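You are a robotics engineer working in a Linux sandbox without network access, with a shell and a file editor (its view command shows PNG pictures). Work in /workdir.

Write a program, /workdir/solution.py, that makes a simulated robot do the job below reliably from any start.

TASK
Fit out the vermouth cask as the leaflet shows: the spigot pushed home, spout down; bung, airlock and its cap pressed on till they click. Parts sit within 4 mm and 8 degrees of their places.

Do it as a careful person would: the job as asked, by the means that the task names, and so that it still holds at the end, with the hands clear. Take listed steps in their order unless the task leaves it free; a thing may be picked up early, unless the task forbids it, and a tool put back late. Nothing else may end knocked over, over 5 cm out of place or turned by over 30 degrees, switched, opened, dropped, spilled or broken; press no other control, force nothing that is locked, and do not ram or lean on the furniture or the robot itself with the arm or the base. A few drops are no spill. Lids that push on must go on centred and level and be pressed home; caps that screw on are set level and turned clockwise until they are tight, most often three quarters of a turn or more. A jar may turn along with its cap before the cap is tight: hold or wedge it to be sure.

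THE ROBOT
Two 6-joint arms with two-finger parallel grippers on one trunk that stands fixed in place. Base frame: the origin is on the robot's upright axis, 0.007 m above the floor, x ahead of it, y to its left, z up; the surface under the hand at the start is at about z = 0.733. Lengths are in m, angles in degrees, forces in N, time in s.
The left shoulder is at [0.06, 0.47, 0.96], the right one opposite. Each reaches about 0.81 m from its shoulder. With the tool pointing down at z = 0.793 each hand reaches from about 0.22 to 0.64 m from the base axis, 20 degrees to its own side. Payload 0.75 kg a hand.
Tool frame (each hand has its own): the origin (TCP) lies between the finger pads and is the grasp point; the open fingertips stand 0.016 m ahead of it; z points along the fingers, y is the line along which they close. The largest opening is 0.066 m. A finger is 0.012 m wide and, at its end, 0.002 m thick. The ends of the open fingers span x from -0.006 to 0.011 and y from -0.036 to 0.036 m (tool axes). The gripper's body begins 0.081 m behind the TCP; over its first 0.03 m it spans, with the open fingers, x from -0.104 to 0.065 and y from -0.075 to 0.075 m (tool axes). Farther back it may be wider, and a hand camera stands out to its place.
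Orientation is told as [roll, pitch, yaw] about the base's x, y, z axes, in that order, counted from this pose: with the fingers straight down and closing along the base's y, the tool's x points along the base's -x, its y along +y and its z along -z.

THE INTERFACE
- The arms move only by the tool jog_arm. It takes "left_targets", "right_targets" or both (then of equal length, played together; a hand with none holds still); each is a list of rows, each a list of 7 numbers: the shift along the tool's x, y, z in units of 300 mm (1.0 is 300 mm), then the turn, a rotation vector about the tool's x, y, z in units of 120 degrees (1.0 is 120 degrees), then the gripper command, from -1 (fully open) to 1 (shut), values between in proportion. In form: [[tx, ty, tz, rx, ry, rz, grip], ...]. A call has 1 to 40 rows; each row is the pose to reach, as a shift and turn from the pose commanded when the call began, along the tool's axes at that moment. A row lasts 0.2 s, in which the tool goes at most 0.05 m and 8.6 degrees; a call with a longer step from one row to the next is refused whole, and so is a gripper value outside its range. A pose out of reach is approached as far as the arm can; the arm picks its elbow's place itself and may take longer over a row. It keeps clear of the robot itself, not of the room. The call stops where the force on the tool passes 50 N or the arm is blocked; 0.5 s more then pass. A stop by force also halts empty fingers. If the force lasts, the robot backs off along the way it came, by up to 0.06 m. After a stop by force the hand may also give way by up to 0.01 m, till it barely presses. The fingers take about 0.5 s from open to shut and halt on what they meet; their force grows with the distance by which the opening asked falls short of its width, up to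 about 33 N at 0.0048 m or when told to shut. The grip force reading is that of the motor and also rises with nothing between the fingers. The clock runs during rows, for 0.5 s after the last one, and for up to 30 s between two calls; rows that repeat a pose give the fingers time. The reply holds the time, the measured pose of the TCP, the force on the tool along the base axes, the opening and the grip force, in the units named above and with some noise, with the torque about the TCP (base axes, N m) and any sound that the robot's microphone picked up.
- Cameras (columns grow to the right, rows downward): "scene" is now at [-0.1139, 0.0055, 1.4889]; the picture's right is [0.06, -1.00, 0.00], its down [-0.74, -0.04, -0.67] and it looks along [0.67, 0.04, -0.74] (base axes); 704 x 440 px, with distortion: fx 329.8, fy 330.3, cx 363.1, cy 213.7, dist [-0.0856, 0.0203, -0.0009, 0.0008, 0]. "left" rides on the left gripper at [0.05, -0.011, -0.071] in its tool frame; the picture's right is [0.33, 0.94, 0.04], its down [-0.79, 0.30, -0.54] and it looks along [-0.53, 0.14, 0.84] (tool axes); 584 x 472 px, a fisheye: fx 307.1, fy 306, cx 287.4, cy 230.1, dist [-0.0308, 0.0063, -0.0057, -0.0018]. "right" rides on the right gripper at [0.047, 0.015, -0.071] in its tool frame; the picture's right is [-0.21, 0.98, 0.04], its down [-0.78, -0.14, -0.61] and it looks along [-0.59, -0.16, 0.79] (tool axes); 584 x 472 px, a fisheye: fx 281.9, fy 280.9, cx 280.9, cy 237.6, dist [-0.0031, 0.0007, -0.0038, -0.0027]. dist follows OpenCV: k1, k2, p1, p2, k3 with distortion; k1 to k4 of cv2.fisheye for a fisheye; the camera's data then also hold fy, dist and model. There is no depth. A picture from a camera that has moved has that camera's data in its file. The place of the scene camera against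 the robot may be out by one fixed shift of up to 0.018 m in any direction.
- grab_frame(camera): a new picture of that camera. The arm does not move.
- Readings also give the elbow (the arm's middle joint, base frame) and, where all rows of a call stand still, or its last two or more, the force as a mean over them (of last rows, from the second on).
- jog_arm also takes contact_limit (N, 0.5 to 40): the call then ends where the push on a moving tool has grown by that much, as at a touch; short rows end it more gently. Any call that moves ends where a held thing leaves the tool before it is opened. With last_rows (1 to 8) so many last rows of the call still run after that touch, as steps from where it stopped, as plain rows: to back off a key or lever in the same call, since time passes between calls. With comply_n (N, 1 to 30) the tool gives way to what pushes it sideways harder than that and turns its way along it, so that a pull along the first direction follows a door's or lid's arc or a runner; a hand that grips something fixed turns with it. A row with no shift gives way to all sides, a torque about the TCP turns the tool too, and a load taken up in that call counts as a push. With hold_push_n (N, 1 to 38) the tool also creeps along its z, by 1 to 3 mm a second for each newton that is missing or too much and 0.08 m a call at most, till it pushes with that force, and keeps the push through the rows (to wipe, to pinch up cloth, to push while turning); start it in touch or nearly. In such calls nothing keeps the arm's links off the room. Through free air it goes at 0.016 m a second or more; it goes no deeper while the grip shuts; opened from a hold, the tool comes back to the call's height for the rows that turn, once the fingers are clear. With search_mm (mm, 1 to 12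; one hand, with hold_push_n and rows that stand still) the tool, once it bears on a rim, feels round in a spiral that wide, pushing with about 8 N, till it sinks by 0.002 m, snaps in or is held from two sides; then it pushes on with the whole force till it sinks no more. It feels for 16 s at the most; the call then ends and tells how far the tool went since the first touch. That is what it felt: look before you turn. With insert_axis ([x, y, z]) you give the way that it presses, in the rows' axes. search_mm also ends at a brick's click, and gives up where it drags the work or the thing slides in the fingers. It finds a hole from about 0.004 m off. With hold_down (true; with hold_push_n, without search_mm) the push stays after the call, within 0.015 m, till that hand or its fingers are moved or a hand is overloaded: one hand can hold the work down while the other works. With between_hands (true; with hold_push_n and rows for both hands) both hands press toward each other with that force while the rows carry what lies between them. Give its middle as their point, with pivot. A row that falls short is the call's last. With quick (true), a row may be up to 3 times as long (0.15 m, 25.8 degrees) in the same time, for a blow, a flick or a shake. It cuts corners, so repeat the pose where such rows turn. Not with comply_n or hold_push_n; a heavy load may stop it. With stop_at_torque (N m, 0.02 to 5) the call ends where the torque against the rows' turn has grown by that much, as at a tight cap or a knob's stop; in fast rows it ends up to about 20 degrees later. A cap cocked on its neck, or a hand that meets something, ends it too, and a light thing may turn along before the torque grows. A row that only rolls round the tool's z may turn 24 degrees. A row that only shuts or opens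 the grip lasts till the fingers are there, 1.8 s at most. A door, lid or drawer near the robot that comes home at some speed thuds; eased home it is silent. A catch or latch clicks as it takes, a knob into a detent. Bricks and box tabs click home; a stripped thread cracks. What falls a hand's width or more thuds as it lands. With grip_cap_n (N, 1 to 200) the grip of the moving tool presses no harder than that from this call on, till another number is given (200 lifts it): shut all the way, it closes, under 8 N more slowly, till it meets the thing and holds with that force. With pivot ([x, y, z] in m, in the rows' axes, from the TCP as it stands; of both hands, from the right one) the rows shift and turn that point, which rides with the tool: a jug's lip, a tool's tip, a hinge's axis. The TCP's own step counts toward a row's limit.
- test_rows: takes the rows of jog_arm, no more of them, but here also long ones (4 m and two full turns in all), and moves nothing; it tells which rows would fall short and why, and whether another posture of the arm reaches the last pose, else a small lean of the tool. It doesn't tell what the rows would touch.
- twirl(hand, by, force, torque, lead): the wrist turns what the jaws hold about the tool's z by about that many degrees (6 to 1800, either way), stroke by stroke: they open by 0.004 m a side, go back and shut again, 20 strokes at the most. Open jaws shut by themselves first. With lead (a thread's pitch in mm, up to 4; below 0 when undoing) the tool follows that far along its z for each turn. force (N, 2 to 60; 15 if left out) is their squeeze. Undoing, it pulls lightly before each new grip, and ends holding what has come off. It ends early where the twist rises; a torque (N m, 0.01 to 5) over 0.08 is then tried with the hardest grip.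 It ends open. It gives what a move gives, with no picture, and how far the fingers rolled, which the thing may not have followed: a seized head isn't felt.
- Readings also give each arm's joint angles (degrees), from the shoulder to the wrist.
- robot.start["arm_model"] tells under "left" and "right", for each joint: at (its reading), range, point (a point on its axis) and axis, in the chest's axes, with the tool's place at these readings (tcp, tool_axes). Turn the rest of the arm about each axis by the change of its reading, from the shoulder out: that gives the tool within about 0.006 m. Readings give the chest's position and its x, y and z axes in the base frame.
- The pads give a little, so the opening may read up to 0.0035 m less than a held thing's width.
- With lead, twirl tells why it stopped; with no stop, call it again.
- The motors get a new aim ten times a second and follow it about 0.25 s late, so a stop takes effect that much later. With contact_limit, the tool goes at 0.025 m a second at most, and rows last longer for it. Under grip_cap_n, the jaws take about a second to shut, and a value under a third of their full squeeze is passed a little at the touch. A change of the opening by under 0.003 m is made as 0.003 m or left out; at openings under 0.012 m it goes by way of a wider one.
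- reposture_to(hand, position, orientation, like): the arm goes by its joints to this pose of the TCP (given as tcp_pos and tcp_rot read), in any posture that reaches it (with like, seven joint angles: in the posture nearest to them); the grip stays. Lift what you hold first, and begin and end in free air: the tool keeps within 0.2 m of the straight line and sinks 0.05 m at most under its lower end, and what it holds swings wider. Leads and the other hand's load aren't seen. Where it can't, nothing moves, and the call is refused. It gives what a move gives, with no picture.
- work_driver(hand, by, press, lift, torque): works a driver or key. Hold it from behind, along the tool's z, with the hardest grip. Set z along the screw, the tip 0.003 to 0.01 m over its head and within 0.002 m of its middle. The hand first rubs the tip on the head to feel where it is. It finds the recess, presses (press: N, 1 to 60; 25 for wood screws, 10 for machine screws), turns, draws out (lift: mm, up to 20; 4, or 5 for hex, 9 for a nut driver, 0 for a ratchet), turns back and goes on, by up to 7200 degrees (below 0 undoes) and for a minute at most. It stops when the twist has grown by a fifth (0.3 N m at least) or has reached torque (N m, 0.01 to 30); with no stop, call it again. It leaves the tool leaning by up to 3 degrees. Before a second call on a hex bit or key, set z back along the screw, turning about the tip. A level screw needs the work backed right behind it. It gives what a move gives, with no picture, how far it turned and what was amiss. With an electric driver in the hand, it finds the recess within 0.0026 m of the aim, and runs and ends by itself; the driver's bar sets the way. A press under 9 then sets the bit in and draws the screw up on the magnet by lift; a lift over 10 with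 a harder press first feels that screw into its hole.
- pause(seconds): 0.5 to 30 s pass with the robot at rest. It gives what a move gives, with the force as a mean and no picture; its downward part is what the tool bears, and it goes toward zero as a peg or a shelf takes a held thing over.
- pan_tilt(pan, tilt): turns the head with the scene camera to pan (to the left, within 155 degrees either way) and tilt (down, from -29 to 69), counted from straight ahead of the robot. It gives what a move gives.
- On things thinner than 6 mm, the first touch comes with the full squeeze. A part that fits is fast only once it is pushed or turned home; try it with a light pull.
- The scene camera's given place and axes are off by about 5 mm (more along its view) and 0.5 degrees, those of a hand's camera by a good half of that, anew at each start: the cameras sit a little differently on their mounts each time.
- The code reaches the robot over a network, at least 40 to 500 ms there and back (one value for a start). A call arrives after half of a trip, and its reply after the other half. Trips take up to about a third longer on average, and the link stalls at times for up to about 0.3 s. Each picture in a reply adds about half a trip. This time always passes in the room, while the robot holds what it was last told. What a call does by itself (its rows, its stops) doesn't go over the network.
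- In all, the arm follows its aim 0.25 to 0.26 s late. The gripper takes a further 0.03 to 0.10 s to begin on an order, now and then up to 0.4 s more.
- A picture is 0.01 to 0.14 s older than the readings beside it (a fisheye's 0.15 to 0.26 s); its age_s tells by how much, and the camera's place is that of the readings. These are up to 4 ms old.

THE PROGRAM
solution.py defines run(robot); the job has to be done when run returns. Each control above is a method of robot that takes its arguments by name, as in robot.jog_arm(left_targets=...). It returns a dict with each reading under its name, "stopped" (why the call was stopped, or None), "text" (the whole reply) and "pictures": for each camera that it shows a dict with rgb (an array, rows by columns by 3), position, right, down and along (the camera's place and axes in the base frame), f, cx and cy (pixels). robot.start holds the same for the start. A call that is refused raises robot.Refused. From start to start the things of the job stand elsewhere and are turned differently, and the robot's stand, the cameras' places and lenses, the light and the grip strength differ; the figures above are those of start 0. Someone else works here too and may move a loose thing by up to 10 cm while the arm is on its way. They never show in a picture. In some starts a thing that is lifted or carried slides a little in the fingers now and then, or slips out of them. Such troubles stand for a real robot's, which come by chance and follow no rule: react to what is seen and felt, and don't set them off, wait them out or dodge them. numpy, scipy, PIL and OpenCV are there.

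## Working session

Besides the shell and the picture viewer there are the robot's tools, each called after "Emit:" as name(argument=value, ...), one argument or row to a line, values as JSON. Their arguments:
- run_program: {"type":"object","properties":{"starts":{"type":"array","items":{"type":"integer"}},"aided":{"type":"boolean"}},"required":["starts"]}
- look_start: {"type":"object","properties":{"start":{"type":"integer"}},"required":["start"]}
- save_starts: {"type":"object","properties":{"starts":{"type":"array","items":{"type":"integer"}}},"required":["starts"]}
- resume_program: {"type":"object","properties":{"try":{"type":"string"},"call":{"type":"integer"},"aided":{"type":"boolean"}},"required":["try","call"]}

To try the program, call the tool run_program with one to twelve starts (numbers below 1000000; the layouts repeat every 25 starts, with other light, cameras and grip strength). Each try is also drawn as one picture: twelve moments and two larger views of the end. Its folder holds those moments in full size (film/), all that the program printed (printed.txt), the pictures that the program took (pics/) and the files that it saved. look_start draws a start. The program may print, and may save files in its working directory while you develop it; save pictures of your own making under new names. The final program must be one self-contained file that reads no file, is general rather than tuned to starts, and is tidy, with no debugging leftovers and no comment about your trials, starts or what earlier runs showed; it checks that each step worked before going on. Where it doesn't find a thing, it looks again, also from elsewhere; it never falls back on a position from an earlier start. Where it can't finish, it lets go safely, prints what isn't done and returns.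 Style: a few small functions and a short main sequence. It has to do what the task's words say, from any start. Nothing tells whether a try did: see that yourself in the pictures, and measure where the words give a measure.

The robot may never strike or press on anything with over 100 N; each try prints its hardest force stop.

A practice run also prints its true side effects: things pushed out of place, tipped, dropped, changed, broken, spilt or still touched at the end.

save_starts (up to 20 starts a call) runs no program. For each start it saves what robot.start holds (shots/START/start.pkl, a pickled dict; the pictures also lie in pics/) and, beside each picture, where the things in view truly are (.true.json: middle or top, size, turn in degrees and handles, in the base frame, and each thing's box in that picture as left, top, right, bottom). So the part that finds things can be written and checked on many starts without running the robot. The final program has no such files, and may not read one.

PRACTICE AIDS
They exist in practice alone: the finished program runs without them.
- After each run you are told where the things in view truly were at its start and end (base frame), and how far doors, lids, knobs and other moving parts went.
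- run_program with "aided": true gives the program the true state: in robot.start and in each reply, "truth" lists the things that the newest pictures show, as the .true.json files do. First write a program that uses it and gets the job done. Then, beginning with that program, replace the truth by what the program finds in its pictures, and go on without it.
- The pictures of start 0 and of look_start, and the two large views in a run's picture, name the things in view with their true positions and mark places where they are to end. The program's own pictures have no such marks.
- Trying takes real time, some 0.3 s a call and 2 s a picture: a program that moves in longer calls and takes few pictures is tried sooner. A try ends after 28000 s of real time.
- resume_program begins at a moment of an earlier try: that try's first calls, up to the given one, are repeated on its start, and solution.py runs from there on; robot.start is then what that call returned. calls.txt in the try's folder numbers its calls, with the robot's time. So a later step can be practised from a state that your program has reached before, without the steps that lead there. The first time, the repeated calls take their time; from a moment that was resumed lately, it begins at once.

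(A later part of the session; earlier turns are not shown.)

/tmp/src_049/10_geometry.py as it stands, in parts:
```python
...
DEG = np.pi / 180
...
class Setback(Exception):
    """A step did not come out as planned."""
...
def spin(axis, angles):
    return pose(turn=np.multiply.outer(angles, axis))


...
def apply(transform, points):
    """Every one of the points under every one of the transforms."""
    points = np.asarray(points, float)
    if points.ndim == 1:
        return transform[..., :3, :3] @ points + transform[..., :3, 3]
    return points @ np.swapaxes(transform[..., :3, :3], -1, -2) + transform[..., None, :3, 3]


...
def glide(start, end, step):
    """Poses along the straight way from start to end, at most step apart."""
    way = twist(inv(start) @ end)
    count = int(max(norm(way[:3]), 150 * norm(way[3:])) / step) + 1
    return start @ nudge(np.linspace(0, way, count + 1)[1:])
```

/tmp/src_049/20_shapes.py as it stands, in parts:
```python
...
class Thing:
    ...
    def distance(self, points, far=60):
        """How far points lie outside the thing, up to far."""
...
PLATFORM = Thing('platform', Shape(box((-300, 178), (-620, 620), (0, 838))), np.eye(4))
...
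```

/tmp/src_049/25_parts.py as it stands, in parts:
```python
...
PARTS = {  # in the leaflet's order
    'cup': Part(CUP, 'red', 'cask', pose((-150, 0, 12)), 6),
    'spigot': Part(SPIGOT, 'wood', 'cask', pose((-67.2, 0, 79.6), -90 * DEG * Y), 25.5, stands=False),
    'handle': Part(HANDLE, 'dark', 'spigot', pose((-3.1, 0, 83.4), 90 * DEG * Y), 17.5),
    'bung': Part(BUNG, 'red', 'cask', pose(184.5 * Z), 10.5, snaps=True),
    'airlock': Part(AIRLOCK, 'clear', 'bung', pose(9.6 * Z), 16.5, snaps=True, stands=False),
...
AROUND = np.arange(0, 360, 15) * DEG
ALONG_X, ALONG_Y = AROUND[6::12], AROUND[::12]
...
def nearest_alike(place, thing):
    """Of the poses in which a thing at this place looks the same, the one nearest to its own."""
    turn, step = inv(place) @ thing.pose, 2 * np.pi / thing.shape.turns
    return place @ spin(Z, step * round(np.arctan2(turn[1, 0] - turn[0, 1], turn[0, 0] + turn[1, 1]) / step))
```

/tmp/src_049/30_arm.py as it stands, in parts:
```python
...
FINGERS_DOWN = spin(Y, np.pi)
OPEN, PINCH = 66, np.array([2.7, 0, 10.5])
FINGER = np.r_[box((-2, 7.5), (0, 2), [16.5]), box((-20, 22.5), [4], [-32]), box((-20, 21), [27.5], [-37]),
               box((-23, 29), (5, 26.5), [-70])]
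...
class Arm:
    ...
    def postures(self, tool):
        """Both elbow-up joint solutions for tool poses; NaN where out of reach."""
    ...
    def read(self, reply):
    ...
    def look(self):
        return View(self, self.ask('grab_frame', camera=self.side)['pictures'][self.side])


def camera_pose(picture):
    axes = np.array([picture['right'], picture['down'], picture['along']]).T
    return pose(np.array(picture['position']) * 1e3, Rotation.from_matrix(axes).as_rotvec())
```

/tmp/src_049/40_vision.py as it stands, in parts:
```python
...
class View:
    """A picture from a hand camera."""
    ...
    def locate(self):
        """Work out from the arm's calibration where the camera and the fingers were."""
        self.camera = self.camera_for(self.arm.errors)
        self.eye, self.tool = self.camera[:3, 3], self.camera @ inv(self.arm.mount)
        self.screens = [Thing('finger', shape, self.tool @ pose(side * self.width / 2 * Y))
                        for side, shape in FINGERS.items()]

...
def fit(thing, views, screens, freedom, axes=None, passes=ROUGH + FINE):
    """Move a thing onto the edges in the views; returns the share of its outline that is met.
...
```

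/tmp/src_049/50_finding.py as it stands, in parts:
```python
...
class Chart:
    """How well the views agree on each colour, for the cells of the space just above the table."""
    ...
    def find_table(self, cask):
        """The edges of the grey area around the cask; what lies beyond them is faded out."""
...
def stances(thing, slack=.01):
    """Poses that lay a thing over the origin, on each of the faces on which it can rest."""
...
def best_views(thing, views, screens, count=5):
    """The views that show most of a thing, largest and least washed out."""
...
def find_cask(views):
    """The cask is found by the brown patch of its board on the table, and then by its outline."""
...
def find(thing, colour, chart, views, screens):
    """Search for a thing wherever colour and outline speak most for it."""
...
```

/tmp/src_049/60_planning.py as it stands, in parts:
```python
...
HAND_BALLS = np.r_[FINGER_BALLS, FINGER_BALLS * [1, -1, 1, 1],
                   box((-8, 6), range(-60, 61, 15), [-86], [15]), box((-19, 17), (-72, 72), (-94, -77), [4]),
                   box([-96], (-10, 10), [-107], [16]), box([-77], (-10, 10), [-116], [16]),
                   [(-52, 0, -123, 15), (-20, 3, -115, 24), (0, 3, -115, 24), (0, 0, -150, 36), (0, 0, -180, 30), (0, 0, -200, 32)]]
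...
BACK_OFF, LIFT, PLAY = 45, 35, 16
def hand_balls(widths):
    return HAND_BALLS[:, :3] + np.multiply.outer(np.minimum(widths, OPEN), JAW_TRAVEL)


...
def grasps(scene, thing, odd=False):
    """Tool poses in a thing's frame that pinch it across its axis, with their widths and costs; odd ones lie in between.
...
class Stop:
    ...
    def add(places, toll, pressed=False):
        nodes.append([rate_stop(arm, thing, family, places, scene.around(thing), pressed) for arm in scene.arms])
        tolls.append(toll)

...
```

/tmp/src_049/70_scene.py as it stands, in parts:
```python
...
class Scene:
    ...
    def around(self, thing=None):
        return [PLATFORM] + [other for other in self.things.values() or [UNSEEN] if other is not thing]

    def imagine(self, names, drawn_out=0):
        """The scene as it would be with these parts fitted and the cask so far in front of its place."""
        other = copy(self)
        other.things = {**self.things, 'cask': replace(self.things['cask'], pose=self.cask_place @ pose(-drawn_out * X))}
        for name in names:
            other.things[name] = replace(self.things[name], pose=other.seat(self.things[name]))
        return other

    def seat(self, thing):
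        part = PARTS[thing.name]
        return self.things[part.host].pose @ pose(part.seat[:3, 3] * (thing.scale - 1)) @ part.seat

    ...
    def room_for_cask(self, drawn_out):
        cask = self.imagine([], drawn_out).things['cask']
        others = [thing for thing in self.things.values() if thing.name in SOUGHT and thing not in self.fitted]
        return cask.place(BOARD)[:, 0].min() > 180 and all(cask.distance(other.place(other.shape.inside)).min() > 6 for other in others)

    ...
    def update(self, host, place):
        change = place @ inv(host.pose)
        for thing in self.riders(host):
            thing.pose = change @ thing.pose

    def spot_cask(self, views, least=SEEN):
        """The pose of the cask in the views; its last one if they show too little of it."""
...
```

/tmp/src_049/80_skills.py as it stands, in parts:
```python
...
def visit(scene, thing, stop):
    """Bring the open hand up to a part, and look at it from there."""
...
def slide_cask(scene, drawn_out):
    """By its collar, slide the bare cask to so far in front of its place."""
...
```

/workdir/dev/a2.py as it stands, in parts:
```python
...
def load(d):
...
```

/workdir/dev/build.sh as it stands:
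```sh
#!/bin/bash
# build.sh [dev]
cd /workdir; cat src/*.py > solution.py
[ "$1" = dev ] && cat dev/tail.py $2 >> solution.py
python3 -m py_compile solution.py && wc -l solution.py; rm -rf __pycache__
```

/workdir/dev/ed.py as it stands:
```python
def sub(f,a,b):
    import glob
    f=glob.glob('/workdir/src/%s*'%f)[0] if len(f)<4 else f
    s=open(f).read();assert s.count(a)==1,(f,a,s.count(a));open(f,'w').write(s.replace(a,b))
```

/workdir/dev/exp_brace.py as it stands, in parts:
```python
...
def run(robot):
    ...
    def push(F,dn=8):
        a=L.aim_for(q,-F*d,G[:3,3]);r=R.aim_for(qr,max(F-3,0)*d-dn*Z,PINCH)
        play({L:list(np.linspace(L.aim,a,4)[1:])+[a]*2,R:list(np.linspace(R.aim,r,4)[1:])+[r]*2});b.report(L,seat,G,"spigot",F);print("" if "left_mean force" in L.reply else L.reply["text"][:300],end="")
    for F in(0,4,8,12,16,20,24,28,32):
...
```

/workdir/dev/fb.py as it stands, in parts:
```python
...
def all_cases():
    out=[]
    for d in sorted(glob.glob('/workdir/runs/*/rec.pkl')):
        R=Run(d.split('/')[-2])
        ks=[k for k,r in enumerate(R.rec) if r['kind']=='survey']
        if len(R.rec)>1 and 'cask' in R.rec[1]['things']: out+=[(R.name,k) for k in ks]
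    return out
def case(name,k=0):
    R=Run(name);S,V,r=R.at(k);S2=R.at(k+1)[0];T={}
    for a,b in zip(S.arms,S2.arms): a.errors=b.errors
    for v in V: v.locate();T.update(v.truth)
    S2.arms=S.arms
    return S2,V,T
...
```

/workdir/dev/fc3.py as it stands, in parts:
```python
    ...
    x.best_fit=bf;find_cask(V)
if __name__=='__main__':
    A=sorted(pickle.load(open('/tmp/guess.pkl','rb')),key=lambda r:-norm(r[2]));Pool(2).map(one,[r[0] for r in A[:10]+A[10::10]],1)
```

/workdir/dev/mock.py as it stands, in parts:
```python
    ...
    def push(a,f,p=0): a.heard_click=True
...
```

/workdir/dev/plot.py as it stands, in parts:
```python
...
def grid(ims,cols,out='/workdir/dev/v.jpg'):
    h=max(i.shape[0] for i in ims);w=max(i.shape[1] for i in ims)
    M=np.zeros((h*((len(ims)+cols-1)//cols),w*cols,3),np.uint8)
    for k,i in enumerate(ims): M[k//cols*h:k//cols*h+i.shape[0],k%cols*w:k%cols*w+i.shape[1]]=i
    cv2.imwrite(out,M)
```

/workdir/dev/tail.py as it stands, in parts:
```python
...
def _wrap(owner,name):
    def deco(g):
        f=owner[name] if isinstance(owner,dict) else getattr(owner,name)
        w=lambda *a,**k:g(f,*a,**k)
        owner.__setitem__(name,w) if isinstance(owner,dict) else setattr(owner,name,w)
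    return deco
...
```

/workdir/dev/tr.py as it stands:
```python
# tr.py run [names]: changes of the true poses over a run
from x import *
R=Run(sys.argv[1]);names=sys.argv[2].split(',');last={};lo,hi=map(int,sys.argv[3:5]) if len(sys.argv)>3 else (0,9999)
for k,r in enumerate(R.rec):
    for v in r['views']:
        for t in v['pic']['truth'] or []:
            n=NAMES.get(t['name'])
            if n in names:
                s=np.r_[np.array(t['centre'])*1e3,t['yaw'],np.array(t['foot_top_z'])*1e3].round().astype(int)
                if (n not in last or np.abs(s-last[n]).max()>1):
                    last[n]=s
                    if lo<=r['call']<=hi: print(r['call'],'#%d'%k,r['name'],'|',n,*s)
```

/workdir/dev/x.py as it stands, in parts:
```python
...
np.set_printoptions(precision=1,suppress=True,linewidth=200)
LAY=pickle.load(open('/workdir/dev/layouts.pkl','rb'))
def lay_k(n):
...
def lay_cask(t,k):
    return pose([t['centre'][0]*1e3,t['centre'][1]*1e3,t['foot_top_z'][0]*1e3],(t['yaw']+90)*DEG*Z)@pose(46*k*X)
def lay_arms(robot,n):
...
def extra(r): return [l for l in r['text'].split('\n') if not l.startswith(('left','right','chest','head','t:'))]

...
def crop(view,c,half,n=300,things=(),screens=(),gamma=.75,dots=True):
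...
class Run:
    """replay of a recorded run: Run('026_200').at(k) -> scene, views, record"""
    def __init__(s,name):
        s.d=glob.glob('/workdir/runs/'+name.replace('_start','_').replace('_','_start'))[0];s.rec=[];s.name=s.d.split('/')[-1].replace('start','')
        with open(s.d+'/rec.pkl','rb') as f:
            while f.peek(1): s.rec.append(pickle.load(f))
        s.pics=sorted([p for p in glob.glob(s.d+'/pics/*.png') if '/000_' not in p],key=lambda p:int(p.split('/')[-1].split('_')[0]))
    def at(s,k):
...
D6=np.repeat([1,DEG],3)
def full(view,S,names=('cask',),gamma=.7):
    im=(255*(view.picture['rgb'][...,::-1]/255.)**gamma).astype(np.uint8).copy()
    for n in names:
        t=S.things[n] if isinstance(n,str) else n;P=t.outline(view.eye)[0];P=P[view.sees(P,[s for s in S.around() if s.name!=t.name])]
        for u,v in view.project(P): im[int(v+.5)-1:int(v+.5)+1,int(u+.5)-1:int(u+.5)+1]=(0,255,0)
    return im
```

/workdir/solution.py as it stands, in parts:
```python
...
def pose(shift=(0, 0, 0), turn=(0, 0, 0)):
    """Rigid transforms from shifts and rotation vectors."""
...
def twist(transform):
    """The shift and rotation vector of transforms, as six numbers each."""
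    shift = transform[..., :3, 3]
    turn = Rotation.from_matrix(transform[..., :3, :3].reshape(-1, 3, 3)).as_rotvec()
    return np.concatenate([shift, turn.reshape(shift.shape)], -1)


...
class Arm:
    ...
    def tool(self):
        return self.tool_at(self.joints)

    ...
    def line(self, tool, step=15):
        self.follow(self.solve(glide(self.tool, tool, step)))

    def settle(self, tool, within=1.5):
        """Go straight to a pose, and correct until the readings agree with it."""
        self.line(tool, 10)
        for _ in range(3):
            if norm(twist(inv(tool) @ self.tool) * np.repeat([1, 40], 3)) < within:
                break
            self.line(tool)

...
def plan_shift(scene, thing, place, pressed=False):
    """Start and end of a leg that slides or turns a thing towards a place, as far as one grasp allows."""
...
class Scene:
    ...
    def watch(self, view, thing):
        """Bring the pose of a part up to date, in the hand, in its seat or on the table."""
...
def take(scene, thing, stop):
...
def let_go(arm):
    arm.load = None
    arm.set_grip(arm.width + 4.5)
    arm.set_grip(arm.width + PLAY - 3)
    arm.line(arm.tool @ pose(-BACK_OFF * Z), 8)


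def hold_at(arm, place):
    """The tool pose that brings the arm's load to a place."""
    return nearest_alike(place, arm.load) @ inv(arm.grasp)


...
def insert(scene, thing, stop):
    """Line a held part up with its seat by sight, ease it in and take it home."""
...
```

```bash
cd /workdir; cat > dev/exp_lift.py <<'E'
import sys;sys.path.insert(0,'/workdir/dev')
from x import *
def run(robot):
    S,V,r=Run('051_813').at(3);L=open('log.txt','w',1)
    for a in S.arms:a.robot=robot
    arm=S.arms[0];cask=S.things['cask'];S.watch(V[0],cask);P0=cask.pose.copy()
    def rep(tag):
        r=robot.grab_frame(camera='left');t=[t for t in r['truth'] if 'cask' in t['name']][0];p=robot.pause(seconds=.5)
        print(tag,'tool',twist(inv(P0)@arm.tool@inv(T0)@P0)/D6,'F',p.get('left_mean force',p['left_ft_force']),'w %.1f'%arm.width,t['centre'],t['yaw'],t.get('tilt'),t['foot_top_z'],extra(p),file=L)
    start,end=plan_shift(S,cask,cask.pose@pose(-75*X));T0=cask.pose@start.tool
    arm.settle(T0)
    for h in(8,16,8,0): arm.line(pose(h*Z)@T0,3);rep('empty %d'%h)
    take(S,cask,start);rep('taken')
    for h in(2,5,8,12,16,12,8): arm.line(hold_at(arm,pose(h*Z)@P0),3);rep('lift %d'%h)
    for d in(-35,-75,-35,0): arm.line(hold_at(arm,pose(10*Z)@P0@pose(d*X)),3);rep('x %d'%d)
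    for d in(-30,0): arm.line(hold_at(arm,pose(10*Z)@P0@pose(d*Y)),3);rep('y %d'%d)
    arm.line(hold_at(arm,P0),2);rep('down');let_go(arm);rep('free')
E
cp dev/exp_lift.py solution.py
```

```text
(no output)
```

Emit:
resume_program(
  try="051_start813",
  call=67,
  aided=true,
)

```text
start 813: the program ran to its end; ended at 244 s after 65 calls; force stops 0; side effects: none; picture: runs/052_start813/film.png
truly, at the start (base frame, m): vermouth cask middle [0.426, 0.184, 0.838], turned -95.0 degrees; wooden spigot middle [0.503, 0.357, 0.75], turned 82.0 degrees; spigot handle middle [0.559, -0.174, 0.757], turned 12.0 degrees; copper drip cup middle [0.25, 0.43, 0.75], turned -131.0 degrees; bored bung middle [0.441, 0.012, 0.75], turned -49.0 degrees; airlock body middle [0.452, -0.067, 0.756], turned 125.0 degrees; airlock cap middle [0.33, 0.02, 0.75], turned 37.0 degrees; fittings block middle [0.559, -0.051, 0.748], turned -78.0 degrees
truly, at the end (base frame, m): vermouth cask middle [0.41, 0.183, 0.838], turned -97.0 degrees; wooden spigot middle [0.503, 0.357, 0.75], turned 82.0 degrees; spigot handle middle [0.559, -0.174, 0.757], turned 12.0 degrees; copper drip cup middle [0.25, 0.43, 0.75], turned -131.0 degrees; airlock float middle [0.614, 0.116, 0.763], turned -139.0 degrees; bored bung middle [0.441, 0.012, 0.75], turned -49.0 degrees; airlock body middle [0.452, -0.067, 0.756], turned 125.0 degrees; airlock cap middle [0.33, 0.02, 0.75], turned 37.0 degrees; leaflet middle [0.675, 0.387, 0.862], turned -77.0 degrees; fittings block middle [0.559, -0.051, 0.748], turned -78.0 degrees; tap rest middle [0.444, 0.432, 0.758], turned -85.0 degrees
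```

```bash
cd /workdir; cat $(ls -d runs/052*)/log.txt; dev/build.sh
```

```text
empty 8 tool [-0.6  0.8  6.9  0.2  0.1 -0.1] F [-7.34, 5.3, -3.51] w 56.0 [0.426, 0.184, 0.838] -95.0 0 [0.736, 0.94] []
empty 16 tool [-1.   0.3 17.3 -0.   0.  -0.1] F [-0.13, 0.74, -8.03] w 56.0 [0.426, 0.184, 0.838] -95.0 0 [0.736, 0.94] []
empty 8 tool [-0.9 -0.5  6.8  0.   0.1 -0.1] F [-2.71, 2.31, 2.55] w 56.0 [0.426, 0.184, 0.838] -95.0 0 [0.736, 0.94] []
empty 0 tool [-0.3 -0.8 -0.3 -0.   0.1 -0.1] F [2.94, -2.4, 6.31] w 56.0 [0.426, 0.184, 0.838] -95.0 0 [0.736, 0.94] []
taken tool [-0.2  0.9 -0.7  0.1  0.   0.1] F [11.42, -8.8, 13.02] w 39.2 [0.426, 0.184, 0.838] -95.0 0 [0.736, 0.94] []
lift 2 tool [-0.6  1.  -0.7  0.2  0.1  0.1] F [-18.4, 12.1, -10.03] w 39.2 [0.426, 0.184, 0.838] -95.0 0 [0.736, 0.94] []
lift 5 tool [-4.5  4.1 -0.4  0.6  0.7 -0.4] F [-4.79, 2.3, -16.35] w 39.2 [0.424, 0.186, 0.838] -96.0 0 [0.736, 0.941] []
lift 8 tool [-6.1  5.6  1.8  0.7  1.   0. ] F [-18.2, 12.78, -23.43] w 39.2 [0.423, 0.187, 0.841] -95.0 1 [0.737, 0.944] []
lift 12 tool [-7.7  6.8  2.5  0.9  1.3  0.3] F [-15.66, 11.46, -23.09] w 39.2 [0.421, 0.188, 0.842] -95.0 1 [0.738, 0.946] []
lift 16 tool [-7.5  6.   6.7  0.8  1.3  0.3] F [-16.14, 12.15, -24.67] w 39.2 [0.422, 0.187, 0.846] -95.0 1 [0.742, 0.95] []
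lift 12 tool [-2.1  1.9  6.2  0.4  0.4  0.2] F [3.18, -1.77, -14.86] w 39.2 [0.425, 0.184, 0.845] -95.0 0 [0.743, 0.947] []
lift 8 tool [-5.2  3.4  0.2  0.6  0.7 -0.1] F [10.27, -7.61, -10.84] w 39.2 [0.423, 0.186, 0.839] -95.0 0 [0.736, 0.942] []
x -35 tool [-31.5   8.4   0.2   0.8   0.2   0.5] F [27.84, -15.15, -5.46] w 39.2 [0.396, 0.192, 0.838] -95.0 0 [0.736, 0.94] []
x -75 tool [-70.   10.4   0.9   1.    0.1   0.9] F [24.24, -13.15, -6.54] w 39.2 [0.357, 0.196, 0.838] -95.0 0 [0.736, 0.94] []
x -35 tool [-48.4   5.7   4.4   0.9   1.7  -0.6] F [-26.07, 17.11, -4.72] w 39.2 [0.38, 0.192, 0.844] -97.0 2 [0.736, 0.951] []
x 0 tool [-16.5  -2.2   5.5   0.5   2.   -1. ] F [-30.26, 16.16, -5.18] w 39.2 [0.41, 0.184, 0.846] -97.0 3 [0.736, 0.956] []
y -30 tool [-14.4 -28.3  11.1   0.7   1.5  -1.1] F [-23.69, 16.04, 4.12] w 39.5 [0.41, 0.167, 0.852] -96.0 8 [0.734, 0.97] []
y 0 tool [-13.6  -2.3   3.6   0.6   1.7  -1. ] F [15.33, -17.3, 0.75] w 39.2 [0.414, 0.183, 0.844] -97.0 3 [0.736, 0.952] []
down tool [-13.2  -5.1   2.7  -0.1   1.1  -0.9] F [7.59, -11.93, 5.77] w 39.2 [0.413, 0.183, 0.843] -97.0 2 [0.736, 0.949] []
free tool [-6.7 -2.6 48.5  0.   0.3 -0.4] F [-6.26, 3.13, -8.3] w 57.7 [0.41, 0.183, 0.838] -97.0 0 [0.736, 0.94] []
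1512 solution.py
```

```bash
cd /workdir; printf 'def run(robot):\n    robot.pause(seconds=.5)\n' > solution.py; cd dev; python tr.py 036_313 cask 0 250; python tr.py 043_523 cask 0 260;  python tr.py 046_738 cask 0 260; python tr.py 046_736 cask 0 260; python tr.py 041_523 cask 0 440
```

```text
60 #0 None | cask 426 184 838 -95 736 940
85 #5 float | cask 379 117 838 -105 736 940
156 #6 None | cask 376 117 838 -106 736 940
242 #10 None | cask 366 154 838 -97 736 940
60 #0 None | cask 462 53 838 -91 744 931
85 #5 spigot | cask 437 59 838 -90 744 931
126 #12 airlock | cask 444 56 838 -90 744 931
147 #17 cask | cask 375 54 838 -90 744 931
240 #23 cup | cask 384 52 838 -91 744 931
60 #0 None | cask 426 184 838 -95 736 940
149 #5 None | cask 427 207 838 -95 736 940
174 #10 float | cask 350 191 838 -96 736 940
221 #17 cup | cask 427 187 838 -94 736 940
60 #0 None | cask 394 130 833 -70 737 930
144 #5 None | cask 408 118 833 -71 737 930
169 #10 airlock | cask 362 118 833 -70 737 930
208 #17 cup | cask 393 133 833 -70 737 930
60 #0 None | cask 462 53 838 -91 744 931
143 #4 None | cask 436 59 838 -90 744 931
224 #8 None | cask 459 54 838 -90 744 931
429 #16 None | cask 445 57 838 -90 744 931
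```

Emit:
resume_program(
  try="051_start813",
  call=111,
  aided=true,
)

```text
start 813: the program ran to its end; ended at 254 s after 1 calls; force stops 0; side effects: none; picture: runs/053_start813/film.png
truly, at the start (base frame, m): vermouth cask middle [0.426, 0.184, 0.838], turned -95.0 degrees; wooden spigot middle [0.503, 0.357, 0.75], turned 82.0 degrees; spigot handle middle [0.559, -0.174, 0.757], turned 12.0 degrees; copper drip cup middle [0.25, 0.43, 0.75], turned -131.0 degrees; bored bung middle [0.441, 0.012, 0.75], turned -49.0 degrees; airlock body middle [0.452, -0.067, 0.756], turned 125.0 degrees; airlock cap middle [0.33, 0.02, 0.75], turned 37.0 degrees; fittings block middle [0.559, -0.051, 0.748], turned -78.0 degrees
truly, at the end (base frame, m): vermouth cask middle [0.353, 0.192, 0.838], turned -94.0 degrees; wooden spigot middle [0.503, 0.357, 0.75], turned 82.0 degrees; spigot handle middle [0.559, -0.174, 0.757], turned 12.0 degrees; copper drip cup middle [0.25, 0.43, 0.75], turned -131.0 degrees; airlock float middle [0.348, 0.339, 0.763], turned -173.0 degrees; bored bung middle [0.441, 0.012, 0.75], turned -49.0 degrees; airlock body middle [0.452, -0.067, 0.756], turned 125.0 degrees; airlock cap middle [0.33, 0.02, 0.75], turned 37.0 degrees; tap rest middle [0.444, 0.432, 0.758], turned -85.0 degrees; leaflet middle [0.675, 0.387, 0.862], turned -77.0 degrees
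```

Emit:
resume_program(
  try="036_start313",
  call=156,
  aided=true,
)

```text
start 313: the program ran to its end; ended at 362 s after 1 calls; force stops 0; side effects: none; picture: runs/054_start313/film.png
truly, at the start (base frame, m): vermouth cask middle [0.426, 0.184, 0.838], turned -95.0 degrees; wooden spigot middle [0.501, 0.353, 0.75], turned 84.0 degrees; spigot handle middle [0.559, -0.174, 0.757], turned 12.0 degrees; copper drip cup middle [0.25, 0.43, 0.75], turned -131.0 degrees; airlock float middle [0.614, 0.116, 0.763], turned -139.0 degrees; bored bung middle [0.441, 0.012, 0.75], turned -49.0 degrees; airlock body middle [0.452, -0.067, 0.756], turned 125.0 degrees; airlock cap middle [0.33, 0.02, 0.75], turned 37.0 degrees
truly, at the end (base frame, m): vermouth cask middle [0.376, 0.117, 0.838], turned -106.0 degrees; wooden spigot middle [0.501, 0.353, 0.75], turned 84.0 degrees; spigot handle middle [0.559, -0.174, 0.757], turned 12.0 degrees; copper drip cup middle [0.25, 0.43, 0.75], turned -131.0 degrees; bored bung middle [0.441, 0.012, 0.75], turned -49.0 degrees; airlock body middle [0.452, -0.067, 0.756], turned 125.0 degrees; airlock cap middle [0.33, 0.02, 0.75], turned 37.0 degrees; tap rest middle [0.444, 0.432, 0.758], turned -85.0 degrees
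```

```bash
cd /workdir; dev/build.sh
```

```text
1512 solution.py
```

```bash
cd /workdir/dev; cat > rb.py <<'E'
# rebuild views of a run without recorder
from x import *
import json
def rebuild(name):
    d=glob.glob('/workdir/runs/'+name.replace('_','_start'))[0]
    def pic(f): return dict(json.load(open(f[:-4]+'.json')),rgb=cv2.imread(f)[...,::-1].copy())
    S=Run('051_813').at(0)[0];S.things={};V=[]
    for f in sorted([p for p in glob.glob(d+'/pics/*.png') if '/000_' not in p],key=lambda p:int(p.split('/')[-1].split('_')[0])):
        a=S.arms['right' in f];a.errors=np.zeros((3,6));p=pic(f);a.width=OPEN
        both=a.postures(camera_pose(p)@inv(a.stated_mount));a.reading=both[0];V.append(View(a,p));V[-1].both=both
    return S,V
if __name__=='__main__':
    S,V=rebuild('050_813');R=Run('051_813').at(1)[0]
    for a,b in zip(S.arms,R.arms): a.errors=b.errors
    for v in V:v.locate()
    S.things=R.things;cases=[]
    for k in(96,116,133,150,167,184,201,221):
        W=V[k:k+16];cask=replace(S.things['cask'],pose=find_cask(W).pose);known=[PLATFORM,cask,S.things['leaflet'],S.things['block']]
        S.things['cask']=cask
        for n in('cup','spigot','handle'): S.things[n]=replace(S.things[n],pose=S.seat(S.things[n]));known.append(S.things[n])
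        cases.append((W,known,S.things['bung']))
    pickle.dump(cases,open('/tmp/bung.pkl','wb'))
E
python rb.py; cat > rb2.py <<'E'
from x import *
ims=[]
for W,known,bung in pickle.load(open('/tmp/bung.pkl','rb')):
    cask=known[1];chart=Chart(W,cask.pose[2,3],known);chart.find_table(cask);t=time.time()
    met,P=find(bung,'red',chart,W,known);b=replace(bung,pose=P);print('%.2f'%met,b.middle,P[:3,2]*100,'%.1fs'%(time.time()-t))
    ims+=[crop(v,b.middle,35,200,[b],known) for v in best_views(b,W,known)[-4:]]
grid(ims,8)
print([s[2,:3]*100 for s in stances(bung,1)],[s[2,:3]*100 for s in stances(bung)])
E
python rb2.py; cat plot.py | head -12
```

```text
0.55 [500.9  98.7 754.1] [26.4 96.5  0. ] 5.2s
0.54 [502.3  69.2 745.5] [-17.6  21.8  96. ] 5.7s
0.45 [499.3  71.5 749.3] [ -0.3   0.  100. ] 5.6s
0.53 [501.8  69.2 746.7] [-15.2  18.2  97.1] 5.7s
0.55 [502.1  69.4 747. ] [-18.1  13.9  97.4] 5.7s
0.45 [499.8  70.4 749.2] [ -0.1   0.1 100. ] 6.2s
0.51 [505.4  69.3 748.4] [-68.7  15.6  71. ] 5.6s
0.64 [509.1  75.  753.5] [ 31.9 -83.7  44.4] 5.7s
[array([   0.,    0., -100.]), array([ -0.,  -0., 100.]), array([-88.8,  11.7,  44.4]), array([-92.4,  38.3,   0. ])] [array([   0.,    0., -100.]), array([ -0.,  -0., 100.]), array([54.5, 71.1, 44.4]), array([-92.4,  38.3,   0. ])]
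import cv2,numpy as np
COL=[(255,0,0),(0,0,255),(0,160,0),(200,0,200),(0,160,200),(0,0,0),(200,200,0)]
def panel(series,title='',w=440,h=330,line=False):
    im=np.full((h,w,3),255,np.uint8);X=np.concatenate([s[0] for s in series]);Y=np.concatenate([s[1] for s in series])
    x0,x1,y0,y1=X.min(),X.max()+1e-9,Y.min(),Y.max()+1e-9
    f=lambda x,y:(int(50+(x-x0)/(x1-x0)*(w-65)),int(h-25-(y-y0)/(y1-y0)*(h-45)))
    for k in np.linspace(0,1,5):
        x=x0+k*(x1-x0);y=y0+k*(y1-y0);cv2.line(im,f(x,y0),f(x,y1),(220,)*3);cv2.line(im,f(x0,y),f(x1,y),(220,)*3)
        cv2.putText(im,'%.3g'%x,(f(x,y0)[0]-20,h-8),0,.4,(0,0,0));cv2.putText(im,'%.3g'%y,(0,f(x0,y)[1]+4),0,.4,(0,0,0))
    for k,(xs,ys) in enumerate(series):
        for x,y in zip(xs,ys): cv2.circle(im,f(x,y),2,COL[k%7],-1)
        if line: cv2.polylines(im,[np.array([f(x,y) for x,y in zip(xs,ys)])],False,COL[k%7])
```

View /workdir/dev/v.jpg

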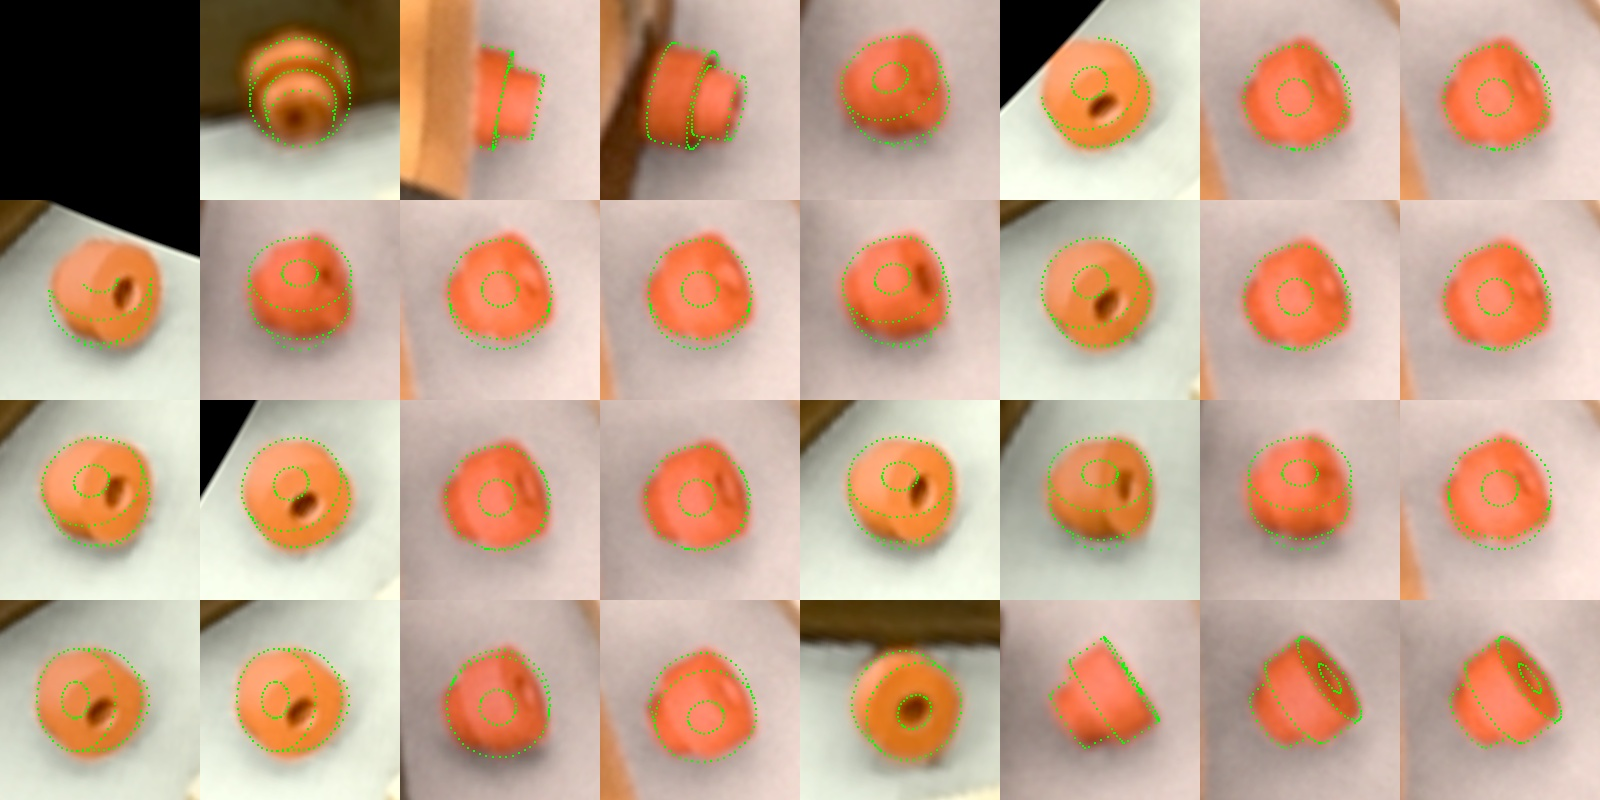

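```bash
cd /workdir/dev; cat > rb2.py <<'E'
from x import *
ims=[]
for W,known,bung in pickle.load(open('/tmp/bung.pkl','rb')):
    cask=known[1];level=cask.pose[2,3];chart=Chart(W,level,known);chart.find_table(cask)
    met,P=find(bung,'red',chart,W,known);b=replace(bung,pose=P);t=time.time();views=best_views(b,W,known);out=[]
    for st in stances(b):
        O=[replace(b,pose=p) for p in pose(b.middle*[1,1,0]+level*Z)@spin(Z,AROUND[::2])@st]
        M=[fit(o,views,known,(4,4,1,1,1,15),pose(o.middle)) for o in O];out.append((max(M),O[np.argmax(M)],(np.array(M)>max(M)-.02).sum()))
    m,b,_=max(out,key=lambda o:o[0])
    print('%.2f'%met,['%.2f x%d'%(o[0],o[2]) for o in out],b.middle,b.pose[:3,2]*100,'%.1fs'%(time.time()-t))
    ims+=[crop(v,b.middle,35,200,[b],known) for v in views[-4:]]
grid(ims,8)
E
python rb2.py; cat fb.py; cat ed.py; nproc
```

```text
0.55 ['0.38 x12', '0.44 x12', '0.48 x1', '0.55 x1'] [501.   98.4 754.1] [24.7 96.9  0.1] 1.6s
0.54 ['0.40 x12', '0.40 x12', '0.63 x2', '0.36 x3'] [500.9  73.1 752.5] [ -6.6 -89.1  45. ] 2.0s
0.45 ['0.43 x12', '0.45 x12', '0.65 x2', '0.41 x3'] [501.1  73.  753. ] [ -8.4 -88.9  45.1] 2.1s
0.53 ['0.43 x12', '0.44 x12', '0.64 x2', '0.37 x3'] [500.8  72.9 753. ] [ -6.2 -89.   45.2] 1.9s
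0.55 ['0.43 x12', '0.45 x12', '0.69 x2', '0.38 x2'] [501.   73.3 752.9] [ -6.4 -88.9  45.3] 2.0s
0.45 ['0.41 x12', '0.44 x12', '0.68 x2', '0.38 x4'] [501.   73.2 752.7] [ -7.2 -89.   45. ] 2.1s
0.51 ['0.45 x12', '0.39 x12', '0.64 x2', '0.36 x3'] [500.6  73.2 753. ] [ -7.5 -88.9  45.1] 2.2s
0.64 ['0.43 x12', '0.42 x12', '0.64 x2', '0.41 x2'] [509.1  75.  753.5] [ 32.  -83.4  45. ] 2.1s
# finding benchmark helpers: CASES = [(run, survey record)], case(run,k) -> scene (calibrated, as after the stock), views, truth
from x import *
import x
def all_cases():
    out=[]
    for d in sorted(glob.glob('/workdir/runs/*/rec.pkl')):
        R=Run(d.split('/')[-2])
        ks=[k for k,r in enumerate(R.rec) if r['kind']=='survey']
        if len(R.rec)>1 and 'cask' in R.rec[1]['things']: out+=[(R.name,k) for k in ks]
    return out
def case(name,k=0):
    R=Run(name);S,V,r=R.at(k);S2=R.at(k+1)[0];T={}
    for a,b in zip(S.arms,S2.arms): a.errors=b.errors
    for v in V: v.locate();T.update(v.truth)
    S2.arms=S.arms
    return S2,V,T
def chart_of(S,V):
    cask=S.things['cask'];return x.Chart(V,cask.pose[2,3],[PLATFORM,cask,S.things['leaflet'],*S.fitted])
if __name__=='__main__':
    C=all_cases();pickle.dump(C,open('cases.pkl','wb'));print(len(C),sum(k==0 for _,k in C),len({n[4:] for n,k in C}))
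    rows=[]
    for n in('041_513','041_521'):
        S,V,T=case(n);c=chart_of(S,V)
        rows.append(np.hstack([c.cells['table'][...,0],c.cells['wood'][...,3],c.cells['clear'][...,6]]))
        rows.append(np.hstack([c.cells['shade'][...,0],c.cells['any'][...,3],c.cells['any'][...,6]]))
    cv2.imwrite('v.jpg',(np.vstack(rows)*255).clip(0,255))
def sub(f,a,b):
    import glob
    f=glob.glob('/workdir/src/%s*'%f)[0] if len(f)<4 else f
    s=open(f).read();assert s.count(a)==1,(f,a,s.count(a));open(f,'w').write(s.replace(a,b))
2
```

```bash
cd /workdir/dev; python - <<'E'
from ed import sub
sub('50','''def search_held(''','''def best_stance(thing, views, screens, level):
    """The pose in which a thing was found, unless it fits there better when it lies in some other way."""
    spots = pose(thing.middle * [1, 1, 0] + level * Z) @ spin(Z, AROUND[::2])
    options = [copy(thing)] + [replace(thing, pose=spot @ stance) for spot, stance in product(spots, stances(thing))]
    scores = [fit(option, views, screens, (4, 4, 1, 1, 1, 15), pose(option.middle)) for option in options]
    return options[np.argmax(scores)].pose if max(scores) > max(.45, scores[0] + .05) else thing.pose


def search_held(''')
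E
cat > bs.py <<'E'
from fb import *
C=all_cases();pickle.dump(C,open('cases.pkl','wb'));C=[c for c in C if c[0][:3]>='041'][int(sys.argv[1])::2];n=0;t0=time.time()
C=[c for c in C if c[1]==0][::2]+[c for c in C if c[1]][::3]
for name,k in C:
    try: S,V,T=case(name,k)
    except Exception as e: continue
    for m in PARTS:
        t=S.things.get(m)
        if t and t not in S.fitted:
            known=[o for o in S.around(t) if o.name!='table'];views=best_views(t,V,known);level=S.things['cask'].pose[2,3]
            spots = pose(t.middle * [1, 1, 0] + level * Z) @ spin(Z, AROUND[::2])
            O=[copy(t)]+[replace(t,pose=a@b) for a,b in product(spots,stances(t))];M=np.array([fit(o,views,known,(4,4,1,1,1,15),pose(o.middle)) for o in O])
            d=np.array([norm(twist(inv(nearest_alike(o.pose,t))@t.pose)[3:])/DEG for o in O]);j=(M*(d>20)).argmax();n+=1
            if M[j]>M[0]-.01: print(name,k,m,'%.2f near %.2f other %.2f turn %.0f'%(M[0],M[d<=20].max(),M[j],d[j]),'true tilt',T.get(m,{}).get('tilt'),'z %.2f %.2f'%(t.pose[2,2],O[j].pose[2,2]),flush=True)
print(n,len(C),time.time()-t0)
E
(python bs.py 0 > /tmp/bs0 & python bs.py 1 > /tmp/bs1; wait); cat /tmp/bs0 /tmp/bs1
```

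```text
041_521 61 airlock 0.36 near 0.36 other 0.37 turn 88 true tilt 90 z -0.16 0.00
041_521 61 cap 0.31 near 0.31 other 0.30 turn 34 true tilt 0 z 0.19 -0.39
049_774 36 handle 0.58 near 0.58 other 0.58 turn 0 true tilt 2 z 1.00 1.00
190 30 504.92749071121216
041_521 59 airlock 0.33 near 0.33 other 0.37 turn 91 true tilt 90 z -0.17 0.00
041_521 71 airlock 0.28 near 0.28 other 0.35 turn 92 true tilt 90 z -0.18 0.00
181 29 485.30464124679565
```

```bash
cd /workdir/dev; ls ../src; python - <<'E'
from ed import sub
sub('70','''                    self.things[name], thing.pose = thing, place
''','''                    self.things[name], thing.pose = thing, place
                    if name in PARTS:
                        thing.pose = best_stance(thing, best_views(thing, views, known), known, cask.pose[2, 3])
''')
sub('70','''        """The scene as it would be with these parts fitted and the cask so far in front of its place."""
        other = copy(self)
        other.things = {**self.things, 'cask': replace(self.things['cask'], pose=self.cask_place @ pose(-drawn_out * X))}
''','''        """The scene as it would be with these parts fitted and the cask slid lengthwise to so far in front of its place."""
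        other, cask = copy(self), self.things['cask']
        way = (inv(cask.pose) @ self.cask_place)[0, 3] - drawn_out
        other.things = {**self.things, 'cask': replace(cask, pose=cask.pose @ pose(way * X))}
''')
sub('60','''@dataclass
class Stop:''','''def pushes(cask):
    """Like grasps, but for setting the spread fingertips before the cask's head, low enough not to tip it."""
    heights, tilts, rolls = np.transpose(list(product((65, 80, 95), AROUND[1:6], ALONG_Y)))
    tips = pose((np.outer(heights, Z) - 98 * X) * cask.scale) @ spin(Y, -tilts) @ spin(Z, rolls)
    tools, widths = tips @ FINGERS_DOWN @ pose(-FINGER[0] * Z), np.full(len(tips), OPEN - PLAY)
    gaps = (cask.distance(apply(cask.pose @ tools, hand_balls(OPEN))) - HAND_BALLS[:, 3]).min(1)
    return tools, widths, np.where(gaps > 2, heights / 50, np.inf)


@dataclass
class Stop:''')
sub('60','''def plan_shift(scene, thing, place, pressed=False):
    """Start and end of a leg that slides or turns a thing towards a place, as far as one grasp allows."""
    things, family, way = scene.around(thing), grasps(scene, thing), glide(thing.pose, nearest_alike(place, thing), 40)
''','''def plan_shift(scene, thing, family, place, pressed=False):
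    """Start and end of a leg, if there is one, that slides or turns a thing towards a place as far as one grasp allows."""
    things, way = scene.around(thing), glide(thing.pose, nearest_alike(place, thing), 40)
''')
sub('60','''    raise Setback(f'no hand can shift the {thing.name}')
''','')
sub('80','''    start, end = plan_shift(scene, held, scene.seat(held), PARTS[held.name].snaps)
''','''    leg = plan_shift(scene, held, grasps(scene, held), scene.seat(held), PARTS[held.name].snaps)
    if not leg:
        raise Setback(f'no hand can shift the {held.name}')
    start, end = leg
''')
import re,glob
f=glob.glob('/workdir/src/80*')[0];s=open(f).read();a=s.index('def slide_cask');b=s.index('# ----',a)
s=s[:a]+'''def slide_cask(scene, drawn_out):
    """Slide the bare cask to so far in front of its place: pulled by its collar, or pushed on its head."""
    cask, place = scene.things['cask'], scene.imagine([], drawn_out).things['cask'].pose
    way = (inv(cask.pose) @ place)[0, 3]
    family = pushes(cask) if way > 0 else grasps(scene, cask)
    leg = abs(way) > 12 and scene.room_for_cask(drawn_out) and plan_shift(scene, cask, family, place)
    if not leg:
        return
    start, end = leg
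    arm, heading = start.arm, np.sign(way) * place[:3, 0]
    visit(scene, cask, start)
    if way > 0:
        arm.line(cask.pose @ start.tool, 8)
        arm.line(pose(4 * heading) @ cask.pose @ start.tool, 2)
        arm.load, arm.grasp = cask, inv(arm.tool) @ cask.pose
    else:
        take(scene, cask, start)
    arm.line(hold_at(arm, pose(2 * Z) @ end.place), 3)
    for force in range(2, 13, 2):
        if (end.place - cask.pose)[:3, 3] @ heading > 4:
            arm.push(force * heading)
    arm.line(pose(-heading) @ arm.tool)
    let_go(arm)
    scene.update(cask, scene.spot_cask([arm.look()]))


'''+s[b:]
open(f,'w').write(s)
E
cat mock.py
```

```text
10_geometry.py
20_shapes.py
25_parts.py
30_arm.py
40_vision.py
45_calibration.py
50_finding.py
60_planning.py
70_scene.py
80_skills.py
# kinematic dry run of the skills on the stored layouts
from x import *
import x,traceback
from multiprocessing import Pool
def job(n,prep=None):
    S,V=lay_scene(n);log=[];cur={'t':None}
    if prep: prep(S)
    def follow(a,path):
        path=np.array(path);things=[t for t in S.around(a.load) if t is not cur['t']]
        g=clearance(a,path,a.width,things).min()
        if g<0: log.append('GAP%.0f'%g)
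        if (path<JOINT_RANGE[0]-4*DEG).any() or (path>JOINT_RANGE[1]+4*DEG).any(): log.append('RANGE')
        if np.abs(np.diff(np.r_[[a.joints],path],axis=0)).max()>25*DEG: log.append('JUMP')
        a.reading=path[-1]-a.offset;a.goal=path[-1]
        if a.load: a.load.pose=a.tool@a.grasp
    def set_grip(a,w):
        a.grip=min(w,OPEN);a.width=a.grip if w else cur['w']
    Arm.follow=follow;Arm.reset_aim=lambda a:0;Arm.set_grip=set_grip;Arm.look=lambda a:None;Scene.watch=lambda *a,**k:0;Scene.spot_cask=lambda s,v,**k:s.things['cask'].pose
    def push(a,f,p=0): a.heard_click=True
    Arm.push=push
    def take_(S,thing,stop):
        if cur['t'] is not thing: log.append('| '+thing.name[:3])
        cur['t']=thing;cur['w']=stop.width;T=thing.pose@stop.tool;log.append('%s%.0f/%.0f'%(stop.arm.side[0].upper(),stop.cost,np.arccos(-T[2,2]*.99999)/DEG));take0(S,thing,stop)
    def wrap(f,c):
        def g(scene,thing,stop):
            T=stop.place@stop.tool;log.append('%s%.0f'%(c,stop.cost)+('e%.0f'%(stop.lifted[2]/DEG) if c=='>' and PARTS[thing.name].snaps and stop.lifted[2]<55*DEG else ''));f(scene,thing,stop)
        return g
    x.take=take_;x.insert=wrap(insert0,'>');x.set_down=wrap(down0,'_')
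    for a in S.arms: a.heard_click=0;a.grip=OPEN;a.reading=a.postures(pose((300,400*a.sign,1070))@FINGERS_DOWN)[0]
    t0=time.time()
    try: assemble(S)
    except Setback as e: log.append('FAIL '+str(e))
    print('%2d'%n,*log,'%.0fs'%(time.time()-t0),flush=True)
take0,insert0,down0=take,insert,set_down
if __name__=='__main__': Pool(2).map(job,[int(a) for a in sys.argv[1:]] or sorted(LAY),1)
```

```bash
cd /workdir/dev; python - <<'E'
from ed import sub
sub('60','product((65, 80, 95)','product((70, 85, 100)')
sub('60','np.full(len(tips), OPEN - PLAY)','np.full(len(tips), 26)')
sub('60','hand_balls(OPEN)))','hand_balls(widths + PLAY)))')
sub('/workdir/dev/mock.py','''    x.take=take_;''','''    def shift_(S,t,fam,place,*a):
        leg=shift0(S,t,fam,place,*a)
        if t.name=='cask':
            log.append('[want %.0f'%(inv(t.pose)@place)[0,3]+(' %s got %.0f cost %.1f+%.1f tilt %.0f h %.0f x%.0f]'%(leg[0].arm.side,(inv(t.pose)@leg[1].place)[0,3],leg[0].cost,leg[1].cost,np.arccos(-leg[0].tool[2,2]*.99999)/DEG,apply(leg[0].tool,16.5*Z)[2],np.sign(leg[0].tool[2,0])) if leg else ' NONE]'))
        return leg
    x.plan_shift=shift_;x.take=take_;''')
sub('/workdir/dev/mock.py','take0,insert0','shift0=plan_shift;take0,insert0')
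E
python mock.py 11 13 23 0
```

```text
13 [want -75 left got -75 cost 0.5+0.5 tilt 0 h 193 x-1] | cas L1/0 | flo L2/30 _1 [want 74 left got 74 cost 2.8+2.8 tilt 30 h 73 x-1] | cup L1/10 >1 | spi L2/9 >2 L2/20 | han R3/40 >3 | bun L1/20 >1 | air R1/7 >5e51 | flo L2/10 >3 | cap L1/20 >2 22s
11 [want -30 left got -30 cost 0.4+0.4 tilt 0 h 182 x-1] | cas L0/0 | air L2/13 _1 [want 29 left got 29 cost 2.6+2.6 tilt 30 h 69 x-1] | cup L1/20 >1 | spi L3/17 >2 L3/41 | han R1/20 >1 | bun R2/50 >5e45 | air L2/21 >2 | flo L2/20 >4 | cap R3/60 >6e50 30s
 0 | cup L1/20 >1 | spi L2/19 >1 L7/61 R2/25 | han L1/10 >1 | bun R1/40 >2 | air R2/31 >2 | flo R2/30 >5 | cap R1/40 >2 11s
23 [want -75 left got -75 cost 0.8+0.8 tilt 20 h 177 x1] | cas L1/20 | air R4/31 _2 [want 74 left got 74 cost 2.6+2.6 tilt 30 h 67 x-1] | cup R1/20 >1 | spi L2/19 >1 L4/61 | han R1/20 >1 | bun R2/50 >3 | air R1/21 >2 | flo R2/50 >5 | cap L1/40 >2 31s
```

```bash
cd /workdir/dev; cat > resume813.py <<'E'

@_wrap(Scene,'__init__')
def _(f,S,robot):
    for side in('left','right'): robot.start.setdefault('pictures',{}).update(robot.grab_frame(camera=side)['pictures'])
    f(S,robot);_ST['S']=S
    with open('/workdir/runs/051_start813/rec.pkl','rb') as g: _pk.load(g);r=_pk.load(g)
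    for a,d in zip(S.arms,r['arms']): a.errors=d['errors']
    S.things={n:Thing(n,globals()[n.upper()],p,c) for n,(p,c) in r['things'].items()};c=S.things['cask']
    c.pose=S.cask_place=pose((6,7,0))@c.pose@spin(Z,1*DEG)
    for n in('cup','spigot','handle'): t=S.things[n];t.pose=S.seat(t);S.fitted.add(t)
E
./build.sh dev dev/resume813.py
```

```text
1645 solution.py
```

Emit:
resume_program(
  try="050_start813",
  call=490,
  aided=true,
)

```text
start 813: the program ran to its end; ended at 1514 s after 221 calls; force stops 0; side effects: none; picture: runs/055_start813/film.png
truly, at the start (base frame, m): vermouth cask middle [0.426, 0.184, 0.838], turned -95.0 degrees; wooden spigot middle [0.503, 0.357, 0.75], turned 82.0 degrees; spigot handle middle [0.559, -0.174, 0.757], turned 12.0 degrees; copper drip cup middle [0.25, 0.43, 0.75], turned -131.0 degrees; bored bung middle [0.441, 0.012, 0.75], turned -49.0 degrees; airlock body middle [0.452, -0.067, 0.756], turned 125.0 degrees; airlock cap middle [0.33, 0.02, 0.75], turned 37.0 degrees; fittings block middle [0.559, -0.051, 0.748], turned -78.0 degrees
truly, at the end (base frame, m): vermouth cask middle [0.432, 0.19, 0.838], turned -94.0 degrees; wooden spigot middle [0.36, 0.195, 0.81], turned -95.0 degrees; spigot handle middle [0.323, 0.198, 0.833], turned 86.0 degrees; copper drip cup middle [0.322, 0.198, 0.763], turned 56.0 degrees; airlock float middle [0.478, 0.187, 0.994], turned -123.0 degrees; bored bung middle [0.479, 0.186, 0.942], turned -117.0 degrees; airlock body middle [0.479, 0.186, 0.973], turned -118.0 degrees; airlock cap middle [0.479, 0.186, 1.014], turned 69.0 degrees; tap rest middle [0.444, 0.432, 0.758], turned -85.0 degrees
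All parts are fitted.
bunR _ bunL > airR > floL > capL > hanL | fitted 7 | real 424 cpu 101
```

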